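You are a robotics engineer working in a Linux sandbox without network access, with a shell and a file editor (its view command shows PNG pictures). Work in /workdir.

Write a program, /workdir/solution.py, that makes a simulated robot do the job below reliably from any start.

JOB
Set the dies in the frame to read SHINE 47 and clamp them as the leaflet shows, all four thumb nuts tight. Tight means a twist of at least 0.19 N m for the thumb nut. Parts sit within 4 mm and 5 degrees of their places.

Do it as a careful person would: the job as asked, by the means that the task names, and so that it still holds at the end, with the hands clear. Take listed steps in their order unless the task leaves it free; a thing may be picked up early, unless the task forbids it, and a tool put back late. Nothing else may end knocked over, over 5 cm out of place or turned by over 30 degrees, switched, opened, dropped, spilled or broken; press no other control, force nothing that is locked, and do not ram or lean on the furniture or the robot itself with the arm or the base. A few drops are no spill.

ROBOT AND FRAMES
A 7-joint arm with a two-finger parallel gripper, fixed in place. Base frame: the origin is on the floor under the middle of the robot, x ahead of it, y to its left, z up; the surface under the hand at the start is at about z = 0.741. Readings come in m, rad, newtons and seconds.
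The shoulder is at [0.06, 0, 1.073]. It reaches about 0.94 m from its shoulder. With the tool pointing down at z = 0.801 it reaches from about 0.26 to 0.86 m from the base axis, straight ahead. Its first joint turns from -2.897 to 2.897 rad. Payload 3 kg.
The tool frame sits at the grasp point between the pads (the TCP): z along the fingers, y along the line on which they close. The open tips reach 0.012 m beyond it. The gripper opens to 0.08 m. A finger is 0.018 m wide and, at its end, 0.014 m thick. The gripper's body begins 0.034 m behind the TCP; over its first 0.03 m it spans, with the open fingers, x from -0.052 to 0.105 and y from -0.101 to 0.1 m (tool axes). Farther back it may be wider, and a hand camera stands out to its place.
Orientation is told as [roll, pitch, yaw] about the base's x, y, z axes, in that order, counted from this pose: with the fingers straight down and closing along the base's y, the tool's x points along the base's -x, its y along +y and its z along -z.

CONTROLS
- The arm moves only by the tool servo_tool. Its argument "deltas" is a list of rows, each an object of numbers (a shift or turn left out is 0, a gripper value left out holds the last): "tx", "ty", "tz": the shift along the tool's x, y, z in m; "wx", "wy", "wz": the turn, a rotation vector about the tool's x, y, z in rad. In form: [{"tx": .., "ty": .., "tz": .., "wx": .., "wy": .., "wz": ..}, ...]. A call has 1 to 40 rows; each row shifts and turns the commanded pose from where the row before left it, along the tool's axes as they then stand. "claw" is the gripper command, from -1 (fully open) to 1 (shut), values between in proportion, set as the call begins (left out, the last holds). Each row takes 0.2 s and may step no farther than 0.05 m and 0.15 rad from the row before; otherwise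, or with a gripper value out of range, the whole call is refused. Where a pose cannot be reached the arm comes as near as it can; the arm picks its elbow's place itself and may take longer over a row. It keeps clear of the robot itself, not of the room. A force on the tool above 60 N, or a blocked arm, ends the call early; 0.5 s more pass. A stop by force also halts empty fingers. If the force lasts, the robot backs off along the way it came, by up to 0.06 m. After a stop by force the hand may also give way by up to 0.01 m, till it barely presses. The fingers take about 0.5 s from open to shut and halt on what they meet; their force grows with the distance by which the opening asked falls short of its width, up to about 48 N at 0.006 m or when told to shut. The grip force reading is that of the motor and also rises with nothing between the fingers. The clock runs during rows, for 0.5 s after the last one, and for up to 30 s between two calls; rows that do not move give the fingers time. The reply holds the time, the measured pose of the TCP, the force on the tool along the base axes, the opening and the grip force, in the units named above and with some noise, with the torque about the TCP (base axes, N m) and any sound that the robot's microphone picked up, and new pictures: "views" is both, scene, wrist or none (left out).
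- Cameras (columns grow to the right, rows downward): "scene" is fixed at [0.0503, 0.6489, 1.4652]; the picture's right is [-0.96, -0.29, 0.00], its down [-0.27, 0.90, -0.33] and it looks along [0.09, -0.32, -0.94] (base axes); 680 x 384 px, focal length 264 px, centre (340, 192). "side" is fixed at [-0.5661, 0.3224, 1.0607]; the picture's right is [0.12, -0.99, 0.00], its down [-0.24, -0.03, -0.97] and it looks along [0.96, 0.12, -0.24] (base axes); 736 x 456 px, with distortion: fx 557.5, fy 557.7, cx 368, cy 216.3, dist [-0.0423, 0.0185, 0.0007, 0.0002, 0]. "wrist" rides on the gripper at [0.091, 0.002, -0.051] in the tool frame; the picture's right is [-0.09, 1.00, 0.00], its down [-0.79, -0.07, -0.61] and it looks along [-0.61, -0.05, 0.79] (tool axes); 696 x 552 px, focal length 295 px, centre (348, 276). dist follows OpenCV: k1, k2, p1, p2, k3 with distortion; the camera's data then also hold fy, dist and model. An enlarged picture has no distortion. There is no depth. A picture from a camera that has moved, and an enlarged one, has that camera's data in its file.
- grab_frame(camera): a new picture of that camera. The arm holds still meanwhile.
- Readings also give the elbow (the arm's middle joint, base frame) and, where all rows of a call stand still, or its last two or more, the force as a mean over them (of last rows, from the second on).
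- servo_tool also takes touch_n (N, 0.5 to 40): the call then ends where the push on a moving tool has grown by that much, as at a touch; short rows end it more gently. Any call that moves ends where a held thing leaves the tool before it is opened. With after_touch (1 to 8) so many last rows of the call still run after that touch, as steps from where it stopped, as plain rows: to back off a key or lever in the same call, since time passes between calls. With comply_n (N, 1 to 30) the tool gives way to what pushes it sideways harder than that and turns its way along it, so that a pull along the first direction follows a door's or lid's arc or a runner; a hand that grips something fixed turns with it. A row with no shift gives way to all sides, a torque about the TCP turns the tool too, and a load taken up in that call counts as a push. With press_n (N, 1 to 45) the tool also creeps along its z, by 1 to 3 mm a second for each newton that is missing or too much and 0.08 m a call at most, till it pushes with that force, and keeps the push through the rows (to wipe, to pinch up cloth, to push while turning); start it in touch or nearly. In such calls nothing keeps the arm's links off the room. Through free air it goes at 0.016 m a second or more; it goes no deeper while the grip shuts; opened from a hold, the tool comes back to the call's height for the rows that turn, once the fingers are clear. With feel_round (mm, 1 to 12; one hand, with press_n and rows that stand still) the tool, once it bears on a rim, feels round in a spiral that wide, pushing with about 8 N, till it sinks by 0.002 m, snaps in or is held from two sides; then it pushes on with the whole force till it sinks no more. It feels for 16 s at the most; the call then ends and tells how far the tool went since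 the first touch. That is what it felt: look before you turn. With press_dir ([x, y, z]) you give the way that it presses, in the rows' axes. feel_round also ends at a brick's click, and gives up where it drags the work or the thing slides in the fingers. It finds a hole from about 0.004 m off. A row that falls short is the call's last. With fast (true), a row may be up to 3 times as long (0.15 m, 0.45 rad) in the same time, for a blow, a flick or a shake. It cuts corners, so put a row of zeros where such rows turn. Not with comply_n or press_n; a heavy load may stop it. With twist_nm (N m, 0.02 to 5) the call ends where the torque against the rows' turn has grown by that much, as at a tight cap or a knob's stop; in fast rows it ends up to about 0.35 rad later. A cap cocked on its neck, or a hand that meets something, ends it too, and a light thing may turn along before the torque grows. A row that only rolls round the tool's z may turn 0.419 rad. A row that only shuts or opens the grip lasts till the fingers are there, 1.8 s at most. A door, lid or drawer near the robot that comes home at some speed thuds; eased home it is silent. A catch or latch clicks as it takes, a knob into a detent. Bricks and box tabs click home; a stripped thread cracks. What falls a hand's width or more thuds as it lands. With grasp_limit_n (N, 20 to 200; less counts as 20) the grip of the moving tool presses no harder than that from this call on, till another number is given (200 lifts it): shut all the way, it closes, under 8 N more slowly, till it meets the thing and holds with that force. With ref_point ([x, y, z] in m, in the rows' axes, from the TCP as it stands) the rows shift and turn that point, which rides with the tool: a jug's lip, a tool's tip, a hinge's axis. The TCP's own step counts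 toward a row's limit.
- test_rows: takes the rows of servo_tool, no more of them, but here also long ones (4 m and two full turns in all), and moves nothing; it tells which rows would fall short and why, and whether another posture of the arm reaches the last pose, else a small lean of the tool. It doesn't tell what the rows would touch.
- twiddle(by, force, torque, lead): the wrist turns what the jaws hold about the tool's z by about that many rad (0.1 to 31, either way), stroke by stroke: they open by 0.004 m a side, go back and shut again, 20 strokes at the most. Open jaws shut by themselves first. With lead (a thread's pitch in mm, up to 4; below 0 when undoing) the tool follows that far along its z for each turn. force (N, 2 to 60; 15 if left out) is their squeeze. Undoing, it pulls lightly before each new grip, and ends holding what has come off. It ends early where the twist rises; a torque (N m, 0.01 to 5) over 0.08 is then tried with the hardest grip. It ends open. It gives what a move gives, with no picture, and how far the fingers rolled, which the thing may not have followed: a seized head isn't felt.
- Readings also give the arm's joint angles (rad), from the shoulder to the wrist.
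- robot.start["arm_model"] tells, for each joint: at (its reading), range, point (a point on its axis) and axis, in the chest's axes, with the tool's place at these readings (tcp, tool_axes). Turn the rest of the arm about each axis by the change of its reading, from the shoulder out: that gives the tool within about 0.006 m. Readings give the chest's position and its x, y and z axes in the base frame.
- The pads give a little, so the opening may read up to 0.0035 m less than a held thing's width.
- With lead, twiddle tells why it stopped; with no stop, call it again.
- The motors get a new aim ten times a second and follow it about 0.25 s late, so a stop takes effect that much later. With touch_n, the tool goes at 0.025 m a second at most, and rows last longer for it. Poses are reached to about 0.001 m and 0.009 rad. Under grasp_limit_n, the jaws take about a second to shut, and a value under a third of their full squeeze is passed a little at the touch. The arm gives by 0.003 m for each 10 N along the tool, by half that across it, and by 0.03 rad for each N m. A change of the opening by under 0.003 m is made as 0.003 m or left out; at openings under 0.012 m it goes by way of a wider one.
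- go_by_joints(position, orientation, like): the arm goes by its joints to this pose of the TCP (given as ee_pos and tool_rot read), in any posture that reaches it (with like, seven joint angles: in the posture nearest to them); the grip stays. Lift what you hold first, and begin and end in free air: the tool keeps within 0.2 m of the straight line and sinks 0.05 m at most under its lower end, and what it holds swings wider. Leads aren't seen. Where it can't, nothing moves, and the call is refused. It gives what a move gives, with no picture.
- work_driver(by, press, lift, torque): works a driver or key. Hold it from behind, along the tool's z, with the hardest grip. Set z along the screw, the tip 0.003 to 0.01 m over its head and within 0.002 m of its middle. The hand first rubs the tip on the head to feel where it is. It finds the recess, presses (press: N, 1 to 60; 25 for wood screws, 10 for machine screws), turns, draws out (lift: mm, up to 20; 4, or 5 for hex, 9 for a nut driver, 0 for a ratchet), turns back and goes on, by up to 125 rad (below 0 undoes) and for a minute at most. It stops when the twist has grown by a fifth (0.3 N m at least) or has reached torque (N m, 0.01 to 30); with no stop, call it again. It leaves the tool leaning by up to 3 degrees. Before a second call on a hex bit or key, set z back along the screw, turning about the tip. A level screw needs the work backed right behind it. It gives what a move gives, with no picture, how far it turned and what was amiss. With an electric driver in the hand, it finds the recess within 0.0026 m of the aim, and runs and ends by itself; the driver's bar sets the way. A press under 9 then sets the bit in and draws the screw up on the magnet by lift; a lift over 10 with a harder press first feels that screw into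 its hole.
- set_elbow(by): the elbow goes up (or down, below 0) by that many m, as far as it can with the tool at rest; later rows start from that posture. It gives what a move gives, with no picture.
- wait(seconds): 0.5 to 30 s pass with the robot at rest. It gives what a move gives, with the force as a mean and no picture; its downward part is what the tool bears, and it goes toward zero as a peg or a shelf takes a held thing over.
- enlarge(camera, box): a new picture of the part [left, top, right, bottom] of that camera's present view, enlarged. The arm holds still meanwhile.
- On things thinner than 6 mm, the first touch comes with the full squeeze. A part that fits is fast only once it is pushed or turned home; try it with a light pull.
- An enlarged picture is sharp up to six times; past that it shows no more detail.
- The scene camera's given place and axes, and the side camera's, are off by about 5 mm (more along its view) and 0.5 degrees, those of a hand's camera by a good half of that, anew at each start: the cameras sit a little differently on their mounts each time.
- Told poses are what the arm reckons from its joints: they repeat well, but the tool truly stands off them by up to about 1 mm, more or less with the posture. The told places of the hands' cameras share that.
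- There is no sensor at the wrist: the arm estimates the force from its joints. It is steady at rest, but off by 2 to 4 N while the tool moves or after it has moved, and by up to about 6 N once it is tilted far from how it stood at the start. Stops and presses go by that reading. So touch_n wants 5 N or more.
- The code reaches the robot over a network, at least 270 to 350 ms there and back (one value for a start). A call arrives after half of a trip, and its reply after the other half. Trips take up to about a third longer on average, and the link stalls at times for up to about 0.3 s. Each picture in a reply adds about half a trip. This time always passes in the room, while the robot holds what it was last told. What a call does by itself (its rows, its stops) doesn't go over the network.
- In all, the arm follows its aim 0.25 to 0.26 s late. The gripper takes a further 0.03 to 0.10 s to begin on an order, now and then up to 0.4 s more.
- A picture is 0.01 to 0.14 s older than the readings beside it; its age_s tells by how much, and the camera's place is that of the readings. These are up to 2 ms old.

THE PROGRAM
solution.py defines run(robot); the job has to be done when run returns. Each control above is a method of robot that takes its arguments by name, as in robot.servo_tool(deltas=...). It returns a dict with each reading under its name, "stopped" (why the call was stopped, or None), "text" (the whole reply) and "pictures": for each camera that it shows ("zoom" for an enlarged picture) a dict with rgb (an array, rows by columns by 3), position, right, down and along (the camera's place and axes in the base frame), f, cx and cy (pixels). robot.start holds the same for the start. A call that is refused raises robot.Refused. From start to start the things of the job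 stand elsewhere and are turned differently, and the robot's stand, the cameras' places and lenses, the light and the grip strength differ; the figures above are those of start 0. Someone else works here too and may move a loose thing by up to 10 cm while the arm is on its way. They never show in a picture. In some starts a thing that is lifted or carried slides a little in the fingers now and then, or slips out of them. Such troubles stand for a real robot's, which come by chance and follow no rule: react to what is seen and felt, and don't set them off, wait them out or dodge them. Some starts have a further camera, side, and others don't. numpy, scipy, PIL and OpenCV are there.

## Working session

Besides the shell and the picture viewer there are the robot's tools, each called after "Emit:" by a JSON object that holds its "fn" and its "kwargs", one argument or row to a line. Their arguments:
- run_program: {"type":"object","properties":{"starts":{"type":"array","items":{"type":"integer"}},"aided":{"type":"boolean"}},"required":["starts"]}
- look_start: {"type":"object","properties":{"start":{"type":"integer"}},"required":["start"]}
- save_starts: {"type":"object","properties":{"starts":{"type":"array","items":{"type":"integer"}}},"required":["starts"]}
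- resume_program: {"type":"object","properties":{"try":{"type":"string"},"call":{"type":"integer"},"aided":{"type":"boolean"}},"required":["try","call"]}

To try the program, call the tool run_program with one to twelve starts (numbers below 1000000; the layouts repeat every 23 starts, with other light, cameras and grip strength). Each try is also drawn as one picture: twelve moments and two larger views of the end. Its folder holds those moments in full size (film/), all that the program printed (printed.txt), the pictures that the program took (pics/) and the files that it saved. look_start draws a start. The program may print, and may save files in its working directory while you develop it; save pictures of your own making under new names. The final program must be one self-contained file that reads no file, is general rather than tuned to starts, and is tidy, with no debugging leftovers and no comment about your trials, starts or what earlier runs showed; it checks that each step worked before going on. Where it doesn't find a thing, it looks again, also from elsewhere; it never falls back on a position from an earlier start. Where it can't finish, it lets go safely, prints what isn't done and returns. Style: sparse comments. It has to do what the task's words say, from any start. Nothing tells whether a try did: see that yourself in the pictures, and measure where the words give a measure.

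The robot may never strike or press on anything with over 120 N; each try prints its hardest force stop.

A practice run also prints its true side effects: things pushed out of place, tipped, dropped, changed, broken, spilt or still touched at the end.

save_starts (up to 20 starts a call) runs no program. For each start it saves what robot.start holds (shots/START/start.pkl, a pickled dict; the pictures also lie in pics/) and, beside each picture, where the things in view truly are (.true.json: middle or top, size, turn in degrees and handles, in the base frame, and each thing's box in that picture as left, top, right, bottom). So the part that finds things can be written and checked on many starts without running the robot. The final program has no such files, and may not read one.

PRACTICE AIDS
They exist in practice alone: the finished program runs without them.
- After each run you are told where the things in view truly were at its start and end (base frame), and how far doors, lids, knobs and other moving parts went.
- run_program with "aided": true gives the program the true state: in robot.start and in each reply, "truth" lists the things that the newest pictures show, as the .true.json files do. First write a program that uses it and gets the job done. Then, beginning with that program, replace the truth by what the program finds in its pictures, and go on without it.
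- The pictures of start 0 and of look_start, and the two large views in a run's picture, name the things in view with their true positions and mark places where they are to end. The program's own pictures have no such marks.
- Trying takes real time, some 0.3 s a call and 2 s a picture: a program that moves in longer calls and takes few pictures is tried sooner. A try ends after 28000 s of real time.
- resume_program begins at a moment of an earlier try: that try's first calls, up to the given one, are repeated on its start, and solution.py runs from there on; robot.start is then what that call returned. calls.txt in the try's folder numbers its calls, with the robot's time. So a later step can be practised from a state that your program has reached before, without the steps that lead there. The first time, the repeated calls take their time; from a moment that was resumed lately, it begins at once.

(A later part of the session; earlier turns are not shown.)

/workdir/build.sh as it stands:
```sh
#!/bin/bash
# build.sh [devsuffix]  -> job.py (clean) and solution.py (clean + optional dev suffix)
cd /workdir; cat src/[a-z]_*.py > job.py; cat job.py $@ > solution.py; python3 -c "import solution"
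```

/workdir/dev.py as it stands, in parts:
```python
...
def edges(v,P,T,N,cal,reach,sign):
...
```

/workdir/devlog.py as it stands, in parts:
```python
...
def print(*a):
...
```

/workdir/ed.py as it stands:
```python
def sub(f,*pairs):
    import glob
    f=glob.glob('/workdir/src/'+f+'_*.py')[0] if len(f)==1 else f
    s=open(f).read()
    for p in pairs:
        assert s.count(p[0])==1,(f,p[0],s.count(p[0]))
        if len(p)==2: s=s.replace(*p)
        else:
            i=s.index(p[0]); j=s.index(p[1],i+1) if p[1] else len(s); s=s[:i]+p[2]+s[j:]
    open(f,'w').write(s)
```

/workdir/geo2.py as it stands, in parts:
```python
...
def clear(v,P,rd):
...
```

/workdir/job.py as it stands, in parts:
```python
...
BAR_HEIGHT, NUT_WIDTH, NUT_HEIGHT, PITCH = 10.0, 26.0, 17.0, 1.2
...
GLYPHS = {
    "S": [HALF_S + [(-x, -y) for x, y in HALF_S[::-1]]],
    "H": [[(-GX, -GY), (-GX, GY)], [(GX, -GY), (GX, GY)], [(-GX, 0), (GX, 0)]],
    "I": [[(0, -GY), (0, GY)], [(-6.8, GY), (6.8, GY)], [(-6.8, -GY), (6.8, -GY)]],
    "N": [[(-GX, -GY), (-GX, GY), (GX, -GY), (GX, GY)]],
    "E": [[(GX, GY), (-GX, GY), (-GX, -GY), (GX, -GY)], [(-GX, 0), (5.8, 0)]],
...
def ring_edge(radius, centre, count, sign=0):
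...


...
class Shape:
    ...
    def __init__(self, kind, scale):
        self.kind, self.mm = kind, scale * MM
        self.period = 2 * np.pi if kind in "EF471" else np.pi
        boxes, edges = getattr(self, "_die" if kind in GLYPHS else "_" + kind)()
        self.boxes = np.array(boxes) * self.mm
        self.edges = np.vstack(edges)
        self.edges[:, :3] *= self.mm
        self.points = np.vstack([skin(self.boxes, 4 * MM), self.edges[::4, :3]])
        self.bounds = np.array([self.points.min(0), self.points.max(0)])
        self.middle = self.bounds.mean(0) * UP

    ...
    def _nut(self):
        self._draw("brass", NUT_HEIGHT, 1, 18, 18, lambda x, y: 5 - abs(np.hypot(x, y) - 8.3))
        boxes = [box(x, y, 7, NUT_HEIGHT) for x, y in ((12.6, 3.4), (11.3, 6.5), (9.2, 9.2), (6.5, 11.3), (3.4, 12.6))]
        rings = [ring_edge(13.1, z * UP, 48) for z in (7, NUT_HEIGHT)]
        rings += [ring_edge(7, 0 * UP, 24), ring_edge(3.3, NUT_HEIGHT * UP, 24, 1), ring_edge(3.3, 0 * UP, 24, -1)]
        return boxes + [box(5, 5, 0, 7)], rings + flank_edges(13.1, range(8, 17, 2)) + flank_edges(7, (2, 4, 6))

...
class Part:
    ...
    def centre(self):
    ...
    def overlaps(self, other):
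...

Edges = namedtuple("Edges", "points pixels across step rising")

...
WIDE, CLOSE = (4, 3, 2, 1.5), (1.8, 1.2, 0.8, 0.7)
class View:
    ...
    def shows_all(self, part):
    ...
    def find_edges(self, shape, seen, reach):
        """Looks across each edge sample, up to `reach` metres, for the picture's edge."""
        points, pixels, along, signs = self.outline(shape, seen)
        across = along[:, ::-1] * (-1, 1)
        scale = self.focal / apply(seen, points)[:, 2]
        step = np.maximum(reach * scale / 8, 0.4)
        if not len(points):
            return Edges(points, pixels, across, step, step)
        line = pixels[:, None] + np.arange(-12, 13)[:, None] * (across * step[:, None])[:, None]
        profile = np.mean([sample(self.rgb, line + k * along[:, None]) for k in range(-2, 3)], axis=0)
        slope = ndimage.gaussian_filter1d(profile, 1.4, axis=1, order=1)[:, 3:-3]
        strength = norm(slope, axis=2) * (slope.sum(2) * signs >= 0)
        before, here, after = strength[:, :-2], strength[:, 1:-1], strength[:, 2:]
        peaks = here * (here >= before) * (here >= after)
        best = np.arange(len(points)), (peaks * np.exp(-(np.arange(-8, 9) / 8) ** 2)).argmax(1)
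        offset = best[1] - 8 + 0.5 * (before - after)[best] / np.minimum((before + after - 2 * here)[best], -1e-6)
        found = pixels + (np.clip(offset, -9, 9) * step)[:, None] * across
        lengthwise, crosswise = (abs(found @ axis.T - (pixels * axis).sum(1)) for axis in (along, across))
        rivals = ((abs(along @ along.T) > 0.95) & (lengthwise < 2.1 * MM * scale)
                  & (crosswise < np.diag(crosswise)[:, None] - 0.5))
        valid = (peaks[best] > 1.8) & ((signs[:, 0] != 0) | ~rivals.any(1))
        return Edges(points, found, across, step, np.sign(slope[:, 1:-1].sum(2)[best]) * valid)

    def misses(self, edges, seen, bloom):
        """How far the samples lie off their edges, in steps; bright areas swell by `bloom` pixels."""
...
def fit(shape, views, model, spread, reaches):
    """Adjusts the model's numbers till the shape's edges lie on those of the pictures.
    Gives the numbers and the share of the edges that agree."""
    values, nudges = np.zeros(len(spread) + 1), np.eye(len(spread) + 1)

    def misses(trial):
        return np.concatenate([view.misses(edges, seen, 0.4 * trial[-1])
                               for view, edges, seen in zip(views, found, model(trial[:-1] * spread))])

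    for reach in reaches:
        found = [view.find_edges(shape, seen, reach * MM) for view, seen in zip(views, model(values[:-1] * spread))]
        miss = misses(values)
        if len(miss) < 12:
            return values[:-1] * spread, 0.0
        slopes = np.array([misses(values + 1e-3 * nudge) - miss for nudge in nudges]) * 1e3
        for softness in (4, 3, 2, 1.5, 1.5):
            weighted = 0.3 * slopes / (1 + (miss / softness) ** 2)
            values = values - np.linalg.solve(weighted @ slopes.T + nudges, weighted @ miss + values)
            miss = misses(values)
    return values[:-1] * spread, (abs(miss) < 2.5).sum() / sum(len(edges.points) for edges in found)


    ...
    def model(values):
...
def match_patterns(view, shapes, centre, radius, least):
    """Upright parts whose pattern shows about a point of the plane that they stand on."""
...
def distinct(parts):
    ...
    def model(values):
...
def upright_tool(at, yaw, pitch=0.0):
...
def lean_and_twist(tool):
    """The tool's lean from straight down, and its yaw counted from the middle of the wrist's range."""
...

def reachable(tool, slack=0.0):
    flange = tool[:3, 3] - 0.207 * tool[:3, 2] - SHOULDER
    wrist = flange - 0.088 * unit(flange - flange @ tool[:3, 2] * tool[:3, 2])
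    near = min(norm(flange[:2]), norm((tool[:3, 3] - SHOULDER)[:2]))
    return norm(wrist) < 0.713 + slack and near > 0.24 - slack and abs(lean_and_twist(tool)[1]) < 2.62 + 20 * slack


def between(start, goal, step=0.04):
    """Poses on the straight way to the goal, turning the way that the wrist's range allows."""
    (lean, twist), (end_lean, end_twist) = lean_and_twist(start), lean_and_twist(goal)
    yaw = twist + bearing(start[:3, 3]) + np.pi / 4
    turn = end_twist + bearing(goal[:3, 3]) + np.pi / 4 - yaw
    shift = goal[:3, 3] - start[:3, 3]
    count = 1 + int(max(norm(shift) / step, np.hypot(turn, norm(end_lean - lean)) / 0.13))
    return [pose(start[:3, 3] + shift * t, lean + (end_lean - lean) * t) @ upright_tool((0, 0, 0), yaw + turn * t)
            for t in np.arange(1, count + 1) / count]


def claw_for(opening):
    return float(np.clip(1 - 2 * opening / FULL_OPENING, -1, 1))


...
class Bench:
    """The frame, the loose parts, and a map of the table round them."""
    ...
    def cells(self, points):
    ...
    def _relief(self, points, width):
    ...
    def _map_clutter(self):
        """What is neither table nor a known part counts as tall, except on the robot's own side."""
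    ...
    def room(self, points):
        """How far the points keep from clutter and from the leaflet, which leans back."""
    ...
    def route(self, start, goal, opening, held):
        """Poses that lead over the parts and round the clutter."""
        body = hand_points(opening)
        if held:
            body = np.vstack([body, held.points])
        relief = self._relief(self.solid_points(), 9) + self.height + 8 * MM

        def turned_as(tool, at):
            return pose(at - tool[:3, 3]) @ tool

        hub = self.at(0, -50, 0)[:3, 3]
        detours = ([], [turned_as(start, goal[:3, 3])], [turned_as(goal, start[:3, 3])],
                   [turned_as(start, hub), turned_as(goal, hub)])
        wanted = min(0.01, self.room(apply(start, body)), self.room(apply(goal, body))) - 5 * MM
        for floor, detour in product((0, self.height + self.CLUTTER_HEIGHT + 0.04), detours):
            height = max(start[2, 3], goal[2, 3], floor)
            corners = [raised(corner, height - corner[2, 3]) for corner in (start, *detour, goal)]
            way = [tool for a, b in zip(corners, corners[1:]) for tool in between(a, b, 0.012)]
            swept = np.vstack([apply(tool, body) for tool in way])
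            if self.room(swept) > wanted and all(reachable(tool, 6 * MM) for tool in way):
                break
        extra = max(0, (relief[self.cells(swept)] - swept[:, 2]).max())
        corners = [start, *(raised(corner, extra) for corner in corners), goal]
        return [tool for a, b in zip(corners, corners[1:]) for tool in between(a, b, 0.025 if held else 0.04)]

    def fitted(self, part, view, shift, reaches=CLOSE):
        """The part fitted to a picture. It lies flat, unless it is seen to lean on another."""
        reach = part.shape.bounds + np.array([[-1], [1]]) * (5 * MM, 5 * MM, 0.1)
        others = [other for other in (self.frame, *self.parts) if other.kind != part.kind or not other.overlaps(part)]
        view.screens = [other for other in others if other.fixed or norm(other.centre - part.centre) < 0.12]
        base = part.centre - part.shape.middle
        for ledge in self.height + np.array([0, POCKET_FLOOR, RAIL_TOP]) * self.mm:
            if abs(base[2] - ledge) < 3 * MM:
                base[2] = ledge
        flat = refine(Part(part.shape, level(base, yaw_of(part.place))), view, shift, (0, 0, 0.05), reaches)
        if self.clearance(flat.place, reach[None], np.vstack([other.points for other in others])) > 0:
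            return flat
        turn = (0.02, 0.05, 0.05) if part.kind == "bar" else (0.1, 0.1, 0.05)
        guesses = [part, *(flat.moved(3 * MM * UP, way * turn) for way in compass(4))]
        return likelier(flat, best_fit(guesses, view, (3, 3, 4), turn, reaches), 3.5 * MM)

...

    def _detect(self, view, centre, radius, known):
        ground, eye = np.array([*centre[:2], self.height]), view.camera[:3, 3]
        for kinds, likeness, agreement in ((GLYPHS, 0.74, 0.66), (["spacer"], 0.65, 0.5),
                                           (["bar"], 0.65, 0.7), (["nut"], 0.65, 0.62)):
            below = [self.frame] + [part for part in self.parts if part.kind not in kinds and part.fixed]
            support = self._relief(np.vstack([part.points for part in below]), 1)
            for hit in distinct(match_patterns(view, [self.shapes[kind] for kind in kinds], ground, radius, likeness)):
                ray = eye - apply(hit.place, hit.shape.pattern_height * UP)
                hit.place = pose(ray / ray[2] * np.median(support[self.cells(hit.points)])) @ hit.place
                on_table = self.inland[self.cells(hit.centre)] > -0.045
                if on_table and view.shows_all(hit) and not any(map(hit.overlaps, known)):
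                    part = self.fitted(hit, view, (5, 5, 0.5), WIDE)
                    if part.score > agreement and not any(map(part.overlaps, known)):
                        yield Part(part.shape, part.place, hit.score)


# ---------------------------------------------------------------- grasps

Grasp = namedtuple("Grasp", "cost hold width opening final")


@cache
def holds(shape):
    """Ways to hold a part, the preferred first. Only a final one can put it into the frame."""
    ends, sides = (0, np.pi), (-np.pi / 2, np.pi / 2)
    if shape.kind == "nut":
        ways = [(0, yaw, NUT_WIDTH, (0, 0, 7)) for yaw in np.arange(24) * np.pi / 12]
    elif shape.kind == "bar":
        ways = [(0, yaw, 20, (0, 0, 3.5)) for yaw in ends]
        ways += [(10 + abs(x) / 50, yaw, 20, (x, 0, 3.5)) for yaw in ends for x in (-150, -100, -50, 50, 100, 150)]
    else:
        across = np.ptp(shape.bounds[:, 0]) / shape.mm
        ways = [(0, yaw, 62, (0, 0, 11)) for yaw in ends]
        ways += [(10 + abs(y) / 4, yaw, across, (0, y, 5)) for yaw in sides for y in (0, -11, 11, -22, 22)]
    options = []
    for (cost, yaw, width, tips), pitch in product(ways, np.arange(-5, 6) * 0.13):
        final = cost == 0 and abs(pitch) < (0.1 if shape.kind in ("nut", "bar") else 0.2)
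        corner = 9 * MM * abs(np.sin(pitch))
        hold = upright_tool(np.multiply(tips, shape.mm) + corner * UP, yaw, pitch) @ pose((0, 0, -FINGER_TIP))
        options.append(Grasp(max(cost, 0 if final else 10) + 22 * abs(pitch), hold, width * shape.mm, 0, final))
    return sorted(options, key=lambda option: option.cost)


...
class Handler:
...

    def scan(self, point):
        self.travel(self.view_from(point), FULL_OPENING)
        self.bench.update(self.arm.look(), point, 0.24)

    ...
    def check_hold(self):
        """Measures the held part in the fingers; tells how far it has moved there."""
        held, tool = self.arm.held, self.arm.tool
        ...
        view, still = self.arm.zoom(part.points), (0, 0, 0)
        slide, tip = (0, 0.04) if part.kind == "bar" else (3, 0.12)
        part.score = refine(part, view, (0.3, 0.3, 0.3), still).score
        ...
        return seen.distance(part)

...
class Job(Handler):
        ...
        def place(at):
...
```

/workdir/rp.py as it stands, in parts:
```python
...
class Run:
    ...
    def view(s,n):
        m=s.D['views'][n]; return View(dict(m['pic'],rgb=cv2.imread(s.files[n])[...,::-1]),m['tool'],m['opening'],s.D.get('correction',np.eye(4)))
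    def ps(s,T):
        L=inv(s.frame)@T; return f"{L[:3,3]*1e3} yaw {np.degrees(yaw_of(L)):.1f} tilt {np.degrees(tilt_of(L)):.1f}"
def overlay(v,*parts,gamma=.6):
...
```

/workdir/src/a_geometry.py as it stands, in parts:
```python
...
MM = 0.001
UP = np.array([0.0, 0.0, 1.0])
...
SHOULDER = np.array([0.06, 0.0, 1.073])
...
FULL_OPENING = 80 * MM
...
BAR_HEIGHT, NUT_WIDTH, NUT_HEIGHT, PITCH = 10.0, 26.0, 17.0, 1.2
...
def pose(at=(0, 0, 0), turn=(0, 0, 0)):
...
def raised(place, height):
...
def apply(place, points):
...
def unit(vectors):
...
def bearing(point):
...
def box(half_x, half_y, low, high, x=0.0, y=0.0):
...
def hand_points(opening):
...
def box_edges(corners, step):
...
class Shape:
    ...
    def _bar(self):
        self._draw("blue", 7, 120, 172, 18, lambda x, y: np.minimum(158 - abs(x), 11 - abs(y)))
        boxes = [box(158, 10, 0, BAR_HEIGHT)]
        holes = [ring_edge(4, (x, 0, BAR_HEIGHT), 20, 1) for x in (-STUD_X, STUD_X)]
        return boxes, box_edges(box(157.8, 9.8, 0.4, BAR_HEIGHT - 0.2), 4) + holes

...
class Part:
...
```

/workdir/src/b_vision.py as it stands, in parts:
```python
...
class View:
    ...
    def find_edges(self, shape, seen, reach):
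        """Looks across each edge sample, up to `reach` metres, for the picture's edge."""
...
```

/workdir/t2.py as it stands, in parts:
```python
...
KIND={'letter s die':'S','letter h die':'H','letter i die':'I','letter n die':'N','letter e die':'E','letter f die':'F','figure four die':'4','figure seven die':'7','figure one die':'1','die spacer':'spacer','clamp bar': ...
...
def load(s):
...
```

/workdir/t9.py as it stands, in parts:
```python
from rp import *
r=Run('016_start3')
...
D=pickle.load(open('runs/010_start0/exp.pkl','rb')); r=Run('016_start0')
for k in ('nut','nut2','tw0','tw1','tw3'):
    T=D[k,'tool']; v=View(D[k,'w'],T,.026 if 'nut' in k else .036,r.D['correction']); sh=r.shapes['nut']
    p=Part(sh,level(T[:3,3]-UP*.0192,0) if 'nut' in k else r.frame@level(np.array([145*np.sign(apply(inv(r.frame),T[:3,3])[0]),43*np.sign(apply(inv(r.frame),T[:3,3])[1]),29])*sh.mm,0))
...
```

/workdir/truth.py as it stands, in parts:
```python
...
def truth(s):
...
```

```bash
cd /workdir && cat > /tmp/e3.py <<'EOF'
import sys; sys.path.insert(0,'/workdir')
from ed import sub
sub('a',("""        boxes = [box(158, 10, 0, BAR_HEIGHT)]
""","""        boxes = [box(157.8, 9.8, 0.2, BAR_HEIGHT - 0.2)]
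"""),("box_edges(box(157.8, 9.8, 0.4, BAR_HEIGHT - 0.2), 4)","box_edges(boxes[0], 4)"))
sub('c',("def reachable(tool, slack=0.0):","def between",'''def overreach(tool):
    flange = tool[:3, 3] - 0.207 * tool[:3, 2] - SHOULDER
    return norm(flange - 0.088 * unit(flange - flange @ tool[:3, 2] * tool[:3, 2])) - 0.713


def reachable(tool, slack=0.0):
    near = norm((apply(tool, [0 * UP, -0.207 * UP]) - SHOULDER)[:, :2], axis=1).min()
    return overreach(tool) < slack and near > 0.24 - slack and abs(lean_and_twist(tool)[1]) < 2.62 + 20 * slack


def drawn_in(tool):
    """The pose, shifted toward the robot till it is within the arm's length."""
    inward = -unit((tool[:3, 3] - SHOULDER) * (1, 1, 0))
    for _ in range(8):
        tool = pose(inward * max(0, overreach(tool) + 3 * MM)) @ tool
    return tool


'''))
sub('d',("        for floor, detour in product(","    def fitted",'''        for floor, detour in product((0, self.height + self.CLUTTER_HEIGHT + 0.04), detours):
            corners = [start, *detour, goal]
            for tool in through(corners, 0.012):
                swept = apply(tool, body)
                floor = max(floor, tool[2, 3] + (relief[self.cells(swept)] - swept[:, 2]).max())
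            corners = [drawn_in(raised(corner, max(0, floor - corner[2, 3]))) for corner in corners]
            way = through(corners, 0.012)
            if all(reachable(tool, 2 * MM) and self.room(apply(tool, body)) > wanted for tool in way):
                break
        return through([start, *corners, goal], 0.025 if held else 0.04)

'''))
sub('c',("def claw_for",'''def through(corners, step):
    return [tool for a, b in zip(corners, corners[1:]) for tool in between(a, b, step)]


def claw_for'''))
sub('g',("        options = []\n        for turn, pitch in product((0, -0.5","    def scan",'''        """A tool pose from which the camera looks steeply down on a point."""
        options = []
        for turn, pitch in product((0, -0.5, 0.5, 1.0, 1.6, 2.9), (0.4, 0.25, 0.1, -0.05)):
            camera = upright_tool((0, 0, 0), bearing(point) + turn, pitch) @ self.arm.mount
            tool = drawn_in(pose(point - apply(camera, (0, -0.1 * distance, distance))) @ camera @ inv(self.arm.mount))
            sight = (tool @ self.arm.mount)[:3, 3] - point
            crowding = max(0, 0.02 - self.bench.room(apply(tool, hand_points(FULL_OPENING))))
            options.append((abs(turn) + 25 * norm(sight[:2]) + 200 * crowding + 100 * (not reachable(tool)), tool))
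        return min(options, key=lambda option: option[0])[1]

'''))
sub('/workdir/rp.py',("    def ps(s,T):",'''    def bench(s,n=None):
        b=Bench.__new__(Bench); b.frame=Part(s.shapes['frame'],s.frame); b.frame.fixed=True; b.shapes=s.shapes; b.height=s.frame[2,3]; b.mm=b.frame.shape.mm
        b.parts=[Part(s.shapes[k],T,q) for k,T,q in s.D['parts0']]
        b.bare=np.unpackbits(s.D['bare'])[:401*401].reshape(401,401)>0; b._map_clutter()
        if n:
            b.parts=[]
            for k,T,f in [c for c in s.D['scans'] if c[0]>=n][0][3]: b.parts.append(Part(s.shapes[k],T)); b.parts[-1].fixed=f
        return b
    def handler(s,n=None):
        v=s.view(min(s.files))
        class A: mount=inv(v.tool)@v.camera
        return Job(A,s.bench(n))
    def ps(s,T):'''))
EOF
python3 /tmp/e3.py && ./build.sh devlog.py && sed -i "s/T=D\[k,'tool'\];/T=tool_of(dict(zip(('ee_pos','tool_rot'),D[k,'tool']))) if np.size(D[k,'tool'][1])==3 else pose(D[k,'tool'][0],turn_of(D[k,'tool'][1]));/; s/^from rp import \*/from t2 import tool_of\nfrom rp import */" t9.py && python3 t9.py | tail -5; python3 - <<'EOF'
from rp import *
r=Run('016_start3')
t,k,n,a,b,q=[x for x in r.fits if x[1]=='nut'][0]
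v=r.view(n); p=Part(r.shapes[k],b); seen=inv(v.camera)@b
e=v.find_edges(p.shape,seen,.002); P=e.points/p.shape.mm; key=[(round(norm(x[:2]),1),round(x[2])) for x in P]
from collections import Counter
print(Counter(key)); print(Counter(k for k,x in zip(key,e.rising) if x))
EOF
```

```text
nut [ 0.9  0.  -1.7] 0.68 | [ 0.3  0.1 -1.4] 0.68 | [-0.1  0.2 -1.2] 0.74 | [-0.3  0.2 -1. ] 0.77 | [-0.5  0.3 -0.9] 0.82
nut2 [ 3.9 -0.6 -3.2] 0.60 | [ 2.5 -0.5 -2.3] 0.70 | [ 1.3 -0.4 -1.7] 0.66 | [ 0.7 -0.2 -1.3] 0.73 | [ 0.3 -0.2 -1.1] 0.75
tw0 [ 0.1 -0.9 -0.1] 0.60 | [-0.1 -0.5  0. ] 0.66 | [-0.2 -0.2  0.2] 0.67 | [-0.2 -0.1  0.2] 0.68 | [-0.2 -0.1  0.2] 0.67
tw1 [ 0.2 -0.8 -2.5] 0.61 | [-0.  -0.4 -2.3] 0.68 | [-0.1 -0.3 -2.2] 0.70 | [-0.1 -0.2 -2.2] 0.71 | [-0.1 -0.2 -2.1] 0.73
tw3 [-0.5  1.1 -3. ] 0.70 | [-0.5  0.7 -2.7] 0.79 | [-0.4  0.5 -2.6] 0.78 | [-0.4  0.4 -2.5] 0.75 | [-0.3  0.2 -2.5] 0.76
Counter({(np.float64(13.1), 17): 48, (np.float64(13.1), 7): 31, (np.float64(3.3), 17): 24, (np.float64(13.1), 8): 2, (np.float64(13.1), 10): 2, (np.float64(13.1), 12): 2, (np.float64(13.1), 14): 2, (np.float64(13.1), 16): 2})
Counter({(np.float64(3.3), 17): 24, (np.float64(13.1), 17): 16, (np.float64(13.1), 7): 13, (np.float64(13.1), 10): 2, (np.float64(13.1), 12): 2, (np.float64(13.1), 8): 1, (np.float64(13.1), 14): 1, (np.float64(13.1), 16): 1})
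```

```bash
cd /workdir && cat > /tmp/e4.py <<'EOF'
import sys; sys.path.insert(0,'/workdir')
from ed import sub
sub('a',("""        self.period = 2 * np.pi if kind in "EF471" else np.pi
""","""        self.period = 2 * np.pi if kind in "EF471" else np.pi
        self.roughness = 2.5 if kind == "nut" else 0
"""),("rings = [ring_edge(13.1, z * UP, 48) for z in (7, NUT_HEIGHT)]","rings = [ring_edge(12.9, z * UP, 48) for z in (7, NUT_HEIGHT)]"))
sub('b',('"points pixels across step rising")','"points pixels across step rising own")'),
("return Edges(points, pixels, across, step, step)","return Edges(points, pixels, across, step, step, step)"),
("""        valid = (peaks[best] > 1.8) & ((signs[:, 0] != 0) | ~rivals.any(1))
        return Edges(points, found, across, step, np.sign(slope[:, 1:-1].sum(2)[best]) * valid)
""","""        rising = np.sign(slope[:, 1:-1].sum(2)[best]) * (peaks[best] > 1.8)
        return Edges(points, found, across, step, rising, (signs[:, 0] != 0) | ~rivals.any(1))
"""),
("""        found = [view.find_edges(shape, seen, reach * MM) for view, seen in zip(views, model(values[:-1] * spread))]
        miss = misses(values)
""","""        found = [view.find_edges(shape, seen, max(reach, shape.roughness) * MM)
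                 for view, seen in zip(views, model(values[:-1] * spread))]
        miss, own = misses(values), np.concatenate([edges.own[edges.rising != 0] for edges in found])
"""),("weighted = 0.3 * slopes /","weighted = 0.3 * own * slopes /"))
sub('g',("""slide, tip = (0, 0.04) if part.kind == "bar" else (3, 0.12)""","""slide, tip = {"bar": (0, 0.03), "nut": (0, 0.12)}.get(part.kind, (3, 0.12))"""))
sub('d',("    def _detect(self, view",None,'''    def _detect(self, view, centre, radius, known):
        ground, eye = np.array([*centre[:2], self.height]), view.camera[:3, 3]
        relief = self.height + self._relief(np.vstack([part.points for part in (self.frame, *known)]), 1)

        def at_height(hit, height):
            ray = eye - apply(hit.place, hit.shape.pattern_height * UP)
            return Part(hit.shape, pose(ray / ray[2] * (height - self.height)) @ hit.place)

        for kinds, likeness, agreement in ((GLYPHS, 0.74, 0.66), (["spacer"], 0.65, 0.5),
                                           (["bar"], 0.65, 0.7), (["nut"], 0.65, 0.62)):
            for hit in distinct(match_patterns(view, [self.shapes[kind] for kind in kinds], ground, radius, likeness)):
                if self.inland[self.cells(hit.centre)] < -0.045 or not view.shows_all(hit):
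                    continue
                if any(old.kind == hit.kind and old.overlaps(at_height(hit, old.place[2, 3])) for old in known):
                    continue
                ledges = np.unique(np.percentile(relief[self.cells(hit.points)], (30, 55, 85)).round(3))
                part = max((self.fitted(at_height(hit, ledge), view, (5, 5, 0.5), WIDE) for ledge in ledges),
                           key=lambda part: part.score)
                if part.score > agreement and not any(map(part.overlaps, known)):
                    yield Part(part.shape, part.place, hit.score)


'''))
EOF
python3 /tmp/e4.py && ./build.sh devlog.py && python3 t9.py | cut -c1-60 && cat > t10.py <<'EOF'
from t2 import *
import job
L=[]; f0=Bench.fitted
def f(b,p,*a): 
    q=f0(b,p,*a); L.append((q,sys._getframe(2).f_locals['hit'].score)); return q
Bench.fitted=f
good={};bad={}
for s in (1,2,3,4,9,10,15,19,21,22):
    Vs,C,fr=load(s); b=Bench(fr,Vs); L.clear()
    T=[(KIND[t['name']],np.array(t['centre'])) for t in truth(s) if t['name'] in KIND]
    for v,c in zip(Vs,C): list(b._detect(v,c,.36,[]))
    for q,h in L:
        ok=any(k==q.kind and norm((x-q.centre)[:2])<.02 for k,x in T)
        (good if ok else bad).setdefault('die' if len(q.kind)==1 else q.kind,[]).append((h,q.score))
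for k in good: print(k,len(good[k]),np.percentile(good[k],(0,3,10,50),axis=0).T.ravel(),'false',np.array(sorted(bad.get(k,[]),key=lambda e:-e[1])[:6]).ravel())
EOF
python3 t10.py
```

```text
245 [-0.1  0.1  0. ] 0.90 | [-0.1  0.1  0. ] 0.90 | [-0.1  0
285 [-0.5  0.3  0. ] 0.90 | [-0.5  0.3  0. ] 0.90 | [-0.5  0
327 [-0.3  0.7  0. ] 0.91 | [-0.3  0.7  0. ] 0.91 | [-0.3  0
369 [-0.5  0.5  0. ] 0.92 | [-0.5  0.5  0. ] 0.92 | [-0.5  0
411 [-0.8 -0.2  0. ] 0.89 | [-0.8 -0.2  0. ] 0.89 | [-0.8 -0
nut [-0.8  0.3 -0.8] 0.88 | [-0.8  0.3 -0.8] 0.91 | [-0.8  0
nut2 [ 0.4 -0.2 -1.2] 0.82 | [ 0.4 -0.2 -1.2] 0.82 | [ 0.4 -
tw0 [-0.3  0.1  0.4] 0.88 | [-0.3  0.1  0.4] 0.88 | [-0.3  0
tw1 [-0.2  0.  -2. ] 0.91 | [-0.2  0.  -2. ] 0.91 | [-0.2  0
tw3 [-0.3  0.  -2.3] 0.89 | [-0.3  0.  -2.3] 0.89 | [-0.3  0
die 208 [0.75 0.81 0.84 0.89 0.65 0.68 0.72 0.81] false [0.87 1.   0.86 0.96 0.88 0.92 0.89 0.92 0.85 0.91 0.84 0.89]
bar 36 [0.74 0.74 0.77 0.88 0.57 0.59 0.69 0.93] false [0.75 0.82 0.75 0.79 0.8  0.79 0.69 0.71 0.67 0.71 0.65 0.61]
nut 107 [0.75 0.8  0.83 0.89 0.71 0.74 0.76 0.81] false [0.67 0.65 0.65 0.58 0.67 0.55 0.72 0.54 0.7  0.54 0.66 0.51]
spacer 30 [0.65 0.66 0.68 0.82 0.38 0.43 0.48 0.68] false [0.7 0.6]
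```

Emit:
{"fn": "run_program", "kwargs": {
  "starts": [0,1,3,9],
  "aided": true
}}

```text
start 0: the program ran to its end; ended at 539 s after 280 calls; force stops 0; side effects: none; picture: runs/017_start0/film.png
truly, at the start (base frame, m): letter s die middle [0.298, 0.571, 0.752], turned 121.0 degrees; letter h die middle [0.02, 0.517, 0.752], turned -97.0 degrees; letter i die middle [0.102, 0.339, 0.752], turned 6.0 degrees; letter n die middle [0.132, 0.615, 0.752], turned 11.0 degrees; letter e die middle [0.582, 0.492, 0.752], turned -107.0 degrees; die spacer middle [-0.022, 0.32, 0.752], turned -97.0 degrees; figure four die middle [0.642, 0.34, 0.752], turned 158.0 degrees; figure seven die middle [0.743, 0.523, 0.752], turned 120.0 degrees; clamp bar middle [0.391, 0.29, 0.746], turned -4.0 degrees; clamp bar middle [0.376, 0.363, 0.746], turned 5.0 degrees; thumb nut middle [0.183, 0.614, 0.75], turned -94.0 degrees; thumb nut middle [0.555, 0.412, 0.75], turned -176.0 degrees; thumb nut middle [0.143, 0.476, 0.75], turned -132.0 degrees; thumb nut middle [0.513, 0.552, 0.75], turned -2.0 degrees; letter f die middle [-0.089, 0.399, 0.752], turned -41.0 degrees; leaflet middle [0.311, 0.769, 0.876], turned -7.0 degrees
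truly, at the end (base frame, m): letter s die middle [0.23, 0.475, 0.76], turned 176.0 degrees; letter h die middle [0.265, 0.472, 0.76], turned -4.0 degrees; letter i die middle [0.3, 0.47, 0.76], turned -4.0 degrees; letter n die middle [0.335, 0.467, 0.76], turned -4.0 degrees; letter e die middle [0.37, 0.465, 0.76], turned -4.0 degrees; die spacer middle [0.399, 0.463, 0.76], turned -4.0 degrees; figure four die middle [0.429, 0.461, 0.76], turned -4.0 degrees; figure seven die middle [0.464, 0.459, 0.76], turned -4.0 degrees; clamp bar middle [0.391, 0.29, 0.746], turned -4.0 degrees; clamp bar middle [0.376, 0.363, 0.746], turned 5.0 degrees; thumb nut middle [0.183, 0.614, 0.75], turned -94.0 degrees; thumb nut middle [0.555, 0.412, 0.75], turned -176.0 degrees; thumb nut middle [0.143, 0.476, 0.75], turned -132.0 degrees; thumb nut middle [0.513, 0.552, 0.75], turned -2.0 degrees; leaflet middle [0.311, 0.769, 0.876], turned -7.0 degrees
[211] spacer: the spacer is not where it was expected; trying again
[218] spacer: the spacer is not where it was expected; trying again
[225] spacer: the spacer is not where it was expected; trying again
[232] spacer: the spacer is not where it was expected; trying again
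[239] spacer: the spacer is not where it was expected; trying again
[246] spacer: the spacer is not where it was expected; trying again
[256] spacer: the grip missed the spacer; trying again
[263] spacer: the spacer is not where it was expected; trying again
[270] spacer: the spacer is not where it was expected; trying again
[277] spacer: the spacer is not where it was expected; trying again
[277] Stopped: no success with the spacer. Not done: checking the row, laying the back bar, laying the front bar, fitting the back left nut, fitting the back right nut, fitting the front right nut, fitting the front left nut, tightening the back left nut, tightening the back right nut, tightening the front right nut, tightening the front left nut

start 1: the program ran to its end; ended at 1532 s after 452 calls; force stops 0; side effects: none; picture: runs/017_start1/film.png
truly, at the start (base frame, m): letter s die middle [0.659, 0.596, 0.754], turned 62.0 degrees; letter h die middle [0.223, 0.516, 0.754], turned 162.0 degrees; letter i die middle [0.09, 0.706, 0.754], turned -79.0 degrees; letter n die middle [0.681, 0.488, 0.754], turned -8.0 degrees; letter e die middle [0.764, 0.53, 0.754], turned 98.0 degrees; die spacer middle [0.13, 0.451, 0.754], turned 36.0 degrees; figure four die middle [0.508, 0.347, 0.754], turned 98.0 degrees; figure seven die middle [0.107, 0.626, 0.754], turned -62.0 degrees; clamp bar middle [0.225, 0.338, 0.748], turned -170.0 degrees; clamp bar middle [0.454, 0.438, 0.748], turned -1.0 degrees; thumb nut middle [0.321, 0.613, 0.752], turned -67.0 degrees; thumb nut middle [0.183, 0.44, 0.752], turned 72.0 degrees; thumb nut middle [0.367, 0.589, 0.752], turned 164.0 degrees; thumb nut middle [0.515, 0.65, 0.752], turned -154.0 degrees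; letter f die middle [0.005, 0.471, 0.754], turned 57.0 degrees
truly, at the end (base frame, m): letter s die middle [0.312, 0.515, 0.761], turned -179.0 degrees; letter h die middle [0.343, 0.516, 0.761], turned -179.0 degrees; letter i die middle [0.375, 0.517, 0.761], turned 1.0 degrees; letter n die middle [0.407, 0.517, 0.761], turned 1.0 degrees; letter e die middle [0.439, 0.517, 0.761], turned 1.0 degrees; die spacer middle [0.465, 0.518, 0.761], turned -179.0 degrees; figure four die middle [0.465, 0.589, 0.754], turned -90.0 degrees; figure seven die middle [0.524, 0.518, 0.761], turned 1.0 degrees; clamp bar middle [0.417, 0.557, 0.763], turned -179.0 degrees; clamp bar middle [0.418, 0.476, 0.763], turned 1.0 degrees; thumb nut middle [0.283, 0.475, 0.776], turned 26.0 degrees; thumb nut middle [0.282, 0.556, 0.776], turned 151.0 degrees; thumb nut middle [0.554, 0.478, 0.776], turned -134.0 degrees; thumb nut middle [0.553, 0.558, 0.776], turned -91.0 degrees; leaflet middle [0.419, 0.849, 0.881], turned -3.0 degrees; figure one die middle [0.755, 0.412, 0.754], turned 23.0 degrees
[164] 4: the 4 slipped out; trying again
[249] spacer: the spacer has slid too far in the fingers; trying again
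[274] bar: the bar is not where it was expected; trying again

start 3: the program ran to its end; ended at 1357 s after 369 calls; force stops 0; side effects: none; picture: runs/017_start3/film.png
truly, at the start (base frame, m): letter s die middle [0.126, 0.528, 0.753], turned 160.0 degrees; letter h die middle [0.402, 0.611, 0.753], turned -39.0 degrees; letter i die middle [0.236, 0.586, 0.753], turned 134.0 degrees; letter n die middle [0.336, 0.749, 0.753], turned 97.0 degrees; letter e die middle [0.537, 0.182, 0.753], turned 130.0 degrees; die spacer middle [0.516, 0.039, 0.753], turned 122.0 degrees; figure four die middle [0.755, 0.183, 0.753], turned -73.0 degrees; figure seven die middle [0.642, 0.173, 0.753], turned -34.0 degrees; clamp bar middle [0.392, 0.179, 0.747], turned 117.0 degrees; clamp bar middle [0.319, 0.398, 0.747], turned -61.0 degrees; thumb nut middle [0.426, 0.523, 0.751], turned -34.0 degrees; thumb nut middle [0.632, 0.356, 0.751], turned -77.0 degrees; thumb nut middle [0.498, 0.519, 0.751], turned 15.0 degrees; thumb nut middle [0.469, 0.481, 0.751], turned -35.0 degrees; letter f die middle [0.124, 0.683, 0.753], turned -49.0 degrees
truly, at the end (base frame, m): letter s die middle [0.376, 0.478, 0.761], turned 128.0 degrees; letter h die middle [0.397, 0.452, 0.761], turned -52.0 degrees; letter i die middle [0.417, 0.425, 0.761], turned 128.0 degrees; letter n die middle [0.438, 0.399, 0.761], turned 128.0 degrees; letter e die middle [0.458, 0.372, 0.761], turned -52.0 degrees; die spacer middle [0.475, 0.351, 0.761], turned 129.0 degrees; figure four die middle [0.493, 0.329, 0.761], turned -52.0 degrees; figure seven die middle [0.513, 0.303, 0.761], turned -52.0 degrees; clamp bar middle [0.478, 0.416, 0.763], turned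 128.0 degrees; clamp bar middle [0.412, 0.364, 0.763], turned -52.0 degrees; thumb nut middle [0.323, 0.476, 0.776], turned 24.0 degrees; thumb nut middle [0.39, 0.528, 0.776], turned -40.0 degrees; thumb nut middle [0.499, 0.252, 0.776], turned 18.0 degrees; thumb nut middle [0.565, 0.304, 0.776], turned -13.0 degrees; leaflet middle [0.697, 0.614, 0.883], turned -51.0 degrees

start 9: the program ran to its end; ended at 1757 s after 474 calls; force stops 0; side effects: none; picture: runs/017_start9/film.png
truly, at the start (base frame, m): letter s die middle [0.456, 0.766, 0.745], turned -62.0 degrees; letter h die middle [0.573, 0.098, 0.745], turned 53.0 degrees; letter i die middle [0.635, 0.205, 0.745], turned -50.0 degrees; letter n die middle [0.793, 0.295, 0.745], turned 48.0 degrees; letter e die middle [0.492, 0.568, 0.745], turned 30.0 degrees; die spacer middle [0.513, 0.204, 0.745], turned -138.0 degrees; figure four die middle [0.627, 0.496, 0.745], turned -24.0 degrees; figure seven die middle [0.315, 0.577, 0.745], turned 147.0 degrees; clamp bar middle [0.353, 0.371, 0.739], turned -41.0 degrees; clamp bar middle [0.458, 0.359, 0.739], turned -44.0 degrees; thumb nut middle [0.662, 0.459, 0.743], turned 175.0 degrees; thumb nut middle [0.507, 0.64, 0.743], turned 146.0 degrees; thumb nut middle [0.694, 0.373, 0.743], turned 130.0 degrees; thumb nut middle [0.657, 0.308, 0.743], turned -48.0 degrees; letter f die middle [0.213, 0.596, 0.745], turned -43.0 degrees
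truly, at the end (base frame, m): letter s die middle [0.43, 0.503, 0.753], turned -47.0 degrees; letter h die middle [0.453, 0.478, 0.753], turned 133.0 degrees; letter i die middle [0.476, 0.453, 0.753], turned -47.0 degrees; letter n die middle [0.499, 0.429, 0.753], turned 133.0 degrees; letter e die middle [0.521, 0.403, 0.753], turned -47.0 degrees; die spacer middle [0.541, 0.382, 0.753], turned -48.0 degrees; figure four die middle [0.559, 0.362, 0.753], turned -47.0 degrees; figure seven die middle [0.582, 0.338, 0.753], turned -47.0 degrees; clamp bar middle [0.538, 0.449, 0.755], turned -47.0 degrees; clamp bar middle [0.475, 0.392, 0.755], turned -47.0 degrees; thumb nut middle [0.635, 0.344, 0.769], turned -161.0 degrees; thumb nut middle [0.44, 0.554, 0.769], turned 16.0 degrees; thumb nut middle [0.572, 0.286, 0.769], turned 174.0 degrees; thumb nut middle [0.378, 0.497, 0.769], turned -5.0 degrees; leaflet middle [0.735, 0.641, 0.859], turned -41.0 degrees; letter f die middle [0.213, 0.596, 0.745], turned -43.0 degrees
[256] bar: the grip missed the bar; trying again
[285] bar: the grip missed the bar; trying again
[309] bar: the bar slipped out; trying again
[341] nut: the nut slipped out; trying again
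```

```bash
cd /workdir; L(){ cut -c1-${4:-150} runs/$1/log.txt | sed -n "/$2/,\$p" | head -$3 | tr -s ' '; echo; }; declare -f L > lg.sh; L 017_start1 'Done: setting E' 18; L 017_start0 'Done: closing' 14 200
```

```text
[155 284s] >> Done: setting E
[158 288s] measure 4 [ 88.1 -170.7 0. ] yaw 97.4 tilt 0.0 d [ 0.2 -0.6 0.2] q 0.82
[158 288s] grasp 4 cost 0.0 final True r 0.567 [ 0. 0. 22.3] yaw 0.0 tilt 0.0
[160 292s] measure 4 [ 88.1 -170.7 0.1] yaw 97.5 tilt 0.0 d [-0.1 0. 0. ] q 0.84
[163 299s] seized 4 w 57.3/57.9
[164 301s] servo_tool {} -> stopped in row 8: the held thing left the tool; the commande [0.5031, 0.4172, 0.8025] [1.0, -2.4, -0.1] w 0.0 
[164 301s] >> 4: the 4 slipped out; trying again
[168 308s] scan + 4[ 91.3 -131.4 -0.2] nut[-50.7 72.7 -0. ] nut[-95.9 96.6 0.1] - nut[-51. 72.6 -0. ] nut[-96.1 96.8 -0. ] 4[ 84.2 -100. 36.9]
[170 311s] scan + nut[-50.6 72.5 0.1] - nut[-50.7 72.7 -0. ]
[171 311s] measure 4 [ 91.4 -131.3 0.2] yaw 75.8 tilt 0.0 d [ 0.1 -0.1 0.4] q 0.86
[171 311s] grasp 4 cost 0.0 final True r 0.594 [ 0. 0. 22.3] yaw 0.0 tilt 0.0
[173 315s] measure 4 [ 91.5 -131.1 -0. ] yaw 75.9 tilt 0.0 d [ 0.3 -0.1 -0.2] q 0.85
[176 321s] seized 4 w 57.3/57.9
[178 325s] hold 4 moved 0.0 | 0.84>0.81 [-0. 0.1 0.8][0. 0. 0.] | 0.84>0.85 [0.5 0.1 0.6][-0. -0.3 -0. ]
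[184 335s] measure 4 [71. -0.2 7.7] yaw 0.2 tilt 0.0 d [ 0.2 -0.1 0.4] q 0.86 | 0.86>0.86 [ 0.1 -0. -0. ][-0.2 -0.5 -0.2]
[184 335s] >> Done: setting 4
[186 340s] scan + nut[-95.7 96.8 0.1] - nut[-95.9 96.6 0.1]
[187 340s] measure 7 [-310.1 112.3 0.1] yaw -62.2 tilt 0.0 d [ 0.6 -0.2 0.2] q 0.98

[187 345s] >> Done: closing up 47
[189 350s] scan + spacer[-357.9 -173.4 -0.1] nut[-204.7 -5.9 0.2] - nut[-205. -5.2 -0. ] spacer[-358.3 -173.9 -0. ]
[190 350s] measure spacer [-358. -173.5 -0.1] yaw 87.1 tilt 0.0 d [-0.1 0. 0. ] q 0.70
[190 350s] grasp spacer cost 0.2 final True r 0.331 [ 0. 0. 23.3] yaw 0.0 tilt 0.0
[192 355s] measure spacer [-357.8 -173.2 -0.1] yaw 87.1 tilt 0.0 d [ 0.3 -0.2 -0. ] q 0.97
[195 361s] seized spacer w 62.9/63.8
[197 366s] hold spacer moved 0.0 | 0.91>0.91 [ 0. 0. -1.7][-0. 0. 0.] | 0.91>0.91 [ 0.2 -0. -1.8][-0. -0.8 0. ]
[200 372s] ease True [-0. -0.5 -1.5] [-1.6, -1.2, 4.7]
[204 377s] measure spacer [51.9 0. 8.5] yaw 179.7 tilt 0.0 d [ 0.1 0.4 -1.7] q 0.82 | 0.82>0.83 [ 0. 0. -0.][-0.2 -0.1 -0.2]
[204 377s] >> Done: setting the spacer
[206 383s] measure S [-117.3 0.5 7.8] yaw -179.9 tilt 0.0 d [ 0.2 -0.3 -0.5] q 0.86 | 0.86>0.96 [ 0.5 -0.2 -1.4][-0.4 0.6 -0.1]
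[206 383s] measure H [-82.1 -0.1 7.9] yaw 180.0 tilt 0.0 d [-0.2 -0.6 -0.5] q 0.86 | 0.86>0.87 [ 0.7 -0.2 -2.1][-0.7 -1.6 -0. ]
[206 383s] measure I [-46.7 0.6 8.3] yaw -0.0 tilt 0.0 d [ 0.2 0.3 -0.3] q 0.94 | 0.94>0.91 [ 0.1 0.2 -1.4][ 0.7 -3.2 -0.1]
[206 383s] measure N [-11.7 0.1 7.9] yaw -0.0 tilt 0.0 d [ 0.1 0.2 -0.7] q 0.97 | 0.97>0.98 [ 0.4 0.1 -0.7][ 0.4 -3. -0.1]
```

```bash
cd /workdir && . ./lg.sh; L 017_start1 'Done: setting 7' 32 170 | grep -v "scan + nut"| head -24; L 017_start0 '^.206 383s.  measure spacer' 7 200; python3 - <<'EOF'
from rp import *
r=Run('017_start0')
f=[x for x in r.fits if x[1]=='spacer' and x[2] in(209,211)][:2]
ims=[overlay(r.view(n),Part(r.shapes[k],b)) for t,k,n,a,b,q in f]
cv2.imwrite('v/a.png',np.hstack(ims))
EOF
```

```text
[200 365s] >> Done: setting 7
[202 371s] scan + 1[ 335.8 -107.8 0.3] - 1[ 335.6 -107.2 -0.2]
[203 371s] measure 4 [70.8 -0.5 7.5] yaw -0.0 tilt 0.0 d [-0.2 -0.2 -0.2] q 0.65 | 0.65>0.82 [ 0.3 -0. 0.1][-0.2 -2.8 0. ]
[203 371s] grasp 4 cost 0.7 final True r 0.672 [ 0. 0. 22.3] yaw 180.0 tilt 0.0
[205 378s] measure 4 [70.9 -0.4 7.7] yaw -0.2 tilt 0.0 d [0.1 0.1 0.2] q 0.72 | 0.72>0.73 [-0.1 -0. 0. ][0.2 0.2 0.3]
[207 382s] ease True [1. 0.2 0.1] [1.5, -1.0, 2.1]
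[208 384s] seized 4 w 57.3/57.9
[212 388s] measure 4 [74. -0.2 7.8] yaw -0.0 tilt 0.0 d [-0.1 0.1 -0. ] q 0.75 | 0.75>0.82 [-0. -0. 0.][ 0.1 -0.5 0. ]
[212 388s] >> Done: closing up 47
[214 394s] scan + bar[-194.2 -177. 0.3] - bar[-194.5 -177. 0.1]
[215 394s] measure spacer [-288.4 -62.4 -0. ] yaw 35.6 tilt 0.0 d [ 0.1 -0.1 0. ] q 0.66
[215 394s] grasp spacer cost 0.4 final True r 0.457 [ 0. 0. 22.3] yaw 0.0 tilt 0.0
[217 399s] measure spacer [-288.5 -62.2 -0. ] yaw 35.6 tilt 0.0 d [ 0.1 0.2 -0. ] q 1.00
[220 405s] seized spacer w 57.0/57.9
[222 410s] hold spacer moved 0.0 | 0.86>0.86 [-0. 0.3 1.1][-0. 0. 0.] | 0.86>0.92 [0.2 0.1 1. ][ 0. -1.5 0. ]
[228 420s] measure spacer [47.4 -0.4 7.7] yaw -180.0 tilt 0.0 d [-0.2 0. -0.5] q 0.97 | 0.97>0.97 [ 0.1 0. -0. ][-0.1 -0.5 -0.1]
[228 420s] >> Done: setting the spacer
[230 426s] measure S [-106.3 -0.6 7.2] yaw -179.8 tilt 0.0 d [-0. 0.2 -0.3] q 0.98 | 0.98>1.00 [ 0.2 -0. -0.8][0.4 0.8 0. ]
[230 426s] measure H [-74.4 -0.3 7.3] yaw -180.0 tilt 0.0 d [-0.1 0.2 -0.2] q 0.99 | 0.99>0.99 [ 0.3 -0. -0.8][ 0.2 -1.1 0. ]
[230 426s] measure I [-42.4 0.2 7.6] yaw 180.0 tilt 0.0 d [-0.4 0.3 -0.2] q 0.99 | 0.99>0.97 [-0.1 -0. -0.3][-0.1 1.8 0.1]
[230 426s] measure N [-10.7 -0.3 7.4] yaw -180.0 tilt 0.0 d [-0.4 0.3 -0.2] q 0.97 | 0.97>0.96 [-0.3 -0. 0.1][-0.1 2.2 -0. ]
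[230 426s] measure E [21.1 -0.6 7.5] yaw 0.0 tilt 0.0 d [ 0.2 -0.1 -0.6] q 0.99 | 0.99>0.98 [ 0.1 0. -0. ][ 0.1 -0.5 -0. ]
[230 426s] measure 7 [106.4 0.2 7.5] yaw -0.0 tilt 0.0 d [ 0.2 0. -0.3] q 0.99 | 0.99>0.98 [-0.3 -0. 0.4][0.1 1. 0. ]
[230 426s] measure 4 [74.4 -0.6 7.7] yaw 0.3 tilt 0.0 d [ 0.3 -0.4 -0.1] q 0.98 | 0.98>0.98 [ 0.1 -0. 0.6][-0.3 -1.8 -0.2]
[206 383s] measure spacer [54.4 0.4 10.5] yaw 179.9 tilt 6.8 d [-2.4 -0.4 2. ] q 0.89 | 0.68>0.89 [-0.6 0.1 1.9][-0.2 6.8 0.8] TAKEN
[208 386s] scan + spacer[53.2 -1.6 16.3] nut[-174.1 134.7 0.3] - nut[-174.8 135.2 -0. ] spacer[51.9 0. 8.5]
[209 386s] measure spacer [50.8 -0.9 22.9] yaw 180.0 tilt 3.7 d [ 1.5 -0.6 6.8] q 0.76 | 0.53>0.76 [1. 0. 6.][-1. 3.5 0. ] TAKEN
[209 386s] grasp spacer cost 0.3 final True r 0.572 [ 0. 0. 23.3] yaw 0.0 tilt 0.0
[211 393s] measure spacer [52.4 -1.1 23. ] yaw 179.7 tilt 0.0 d [-1.5 0.2 0. ] q 0.44 | 0.44>0.48 [-0. 0. -0.][ 0.1 -0.6 0.2]
[211 393s] >> spacer: the spacer is not where it was expected; trying again
[215 401s] scan + nut[-174. 134.6 0.2] bar[ 56.7 -173.2 0.6] - nut[-174.1 134.7 0.3] bar[ 56.9 -172.6 0. ]
```

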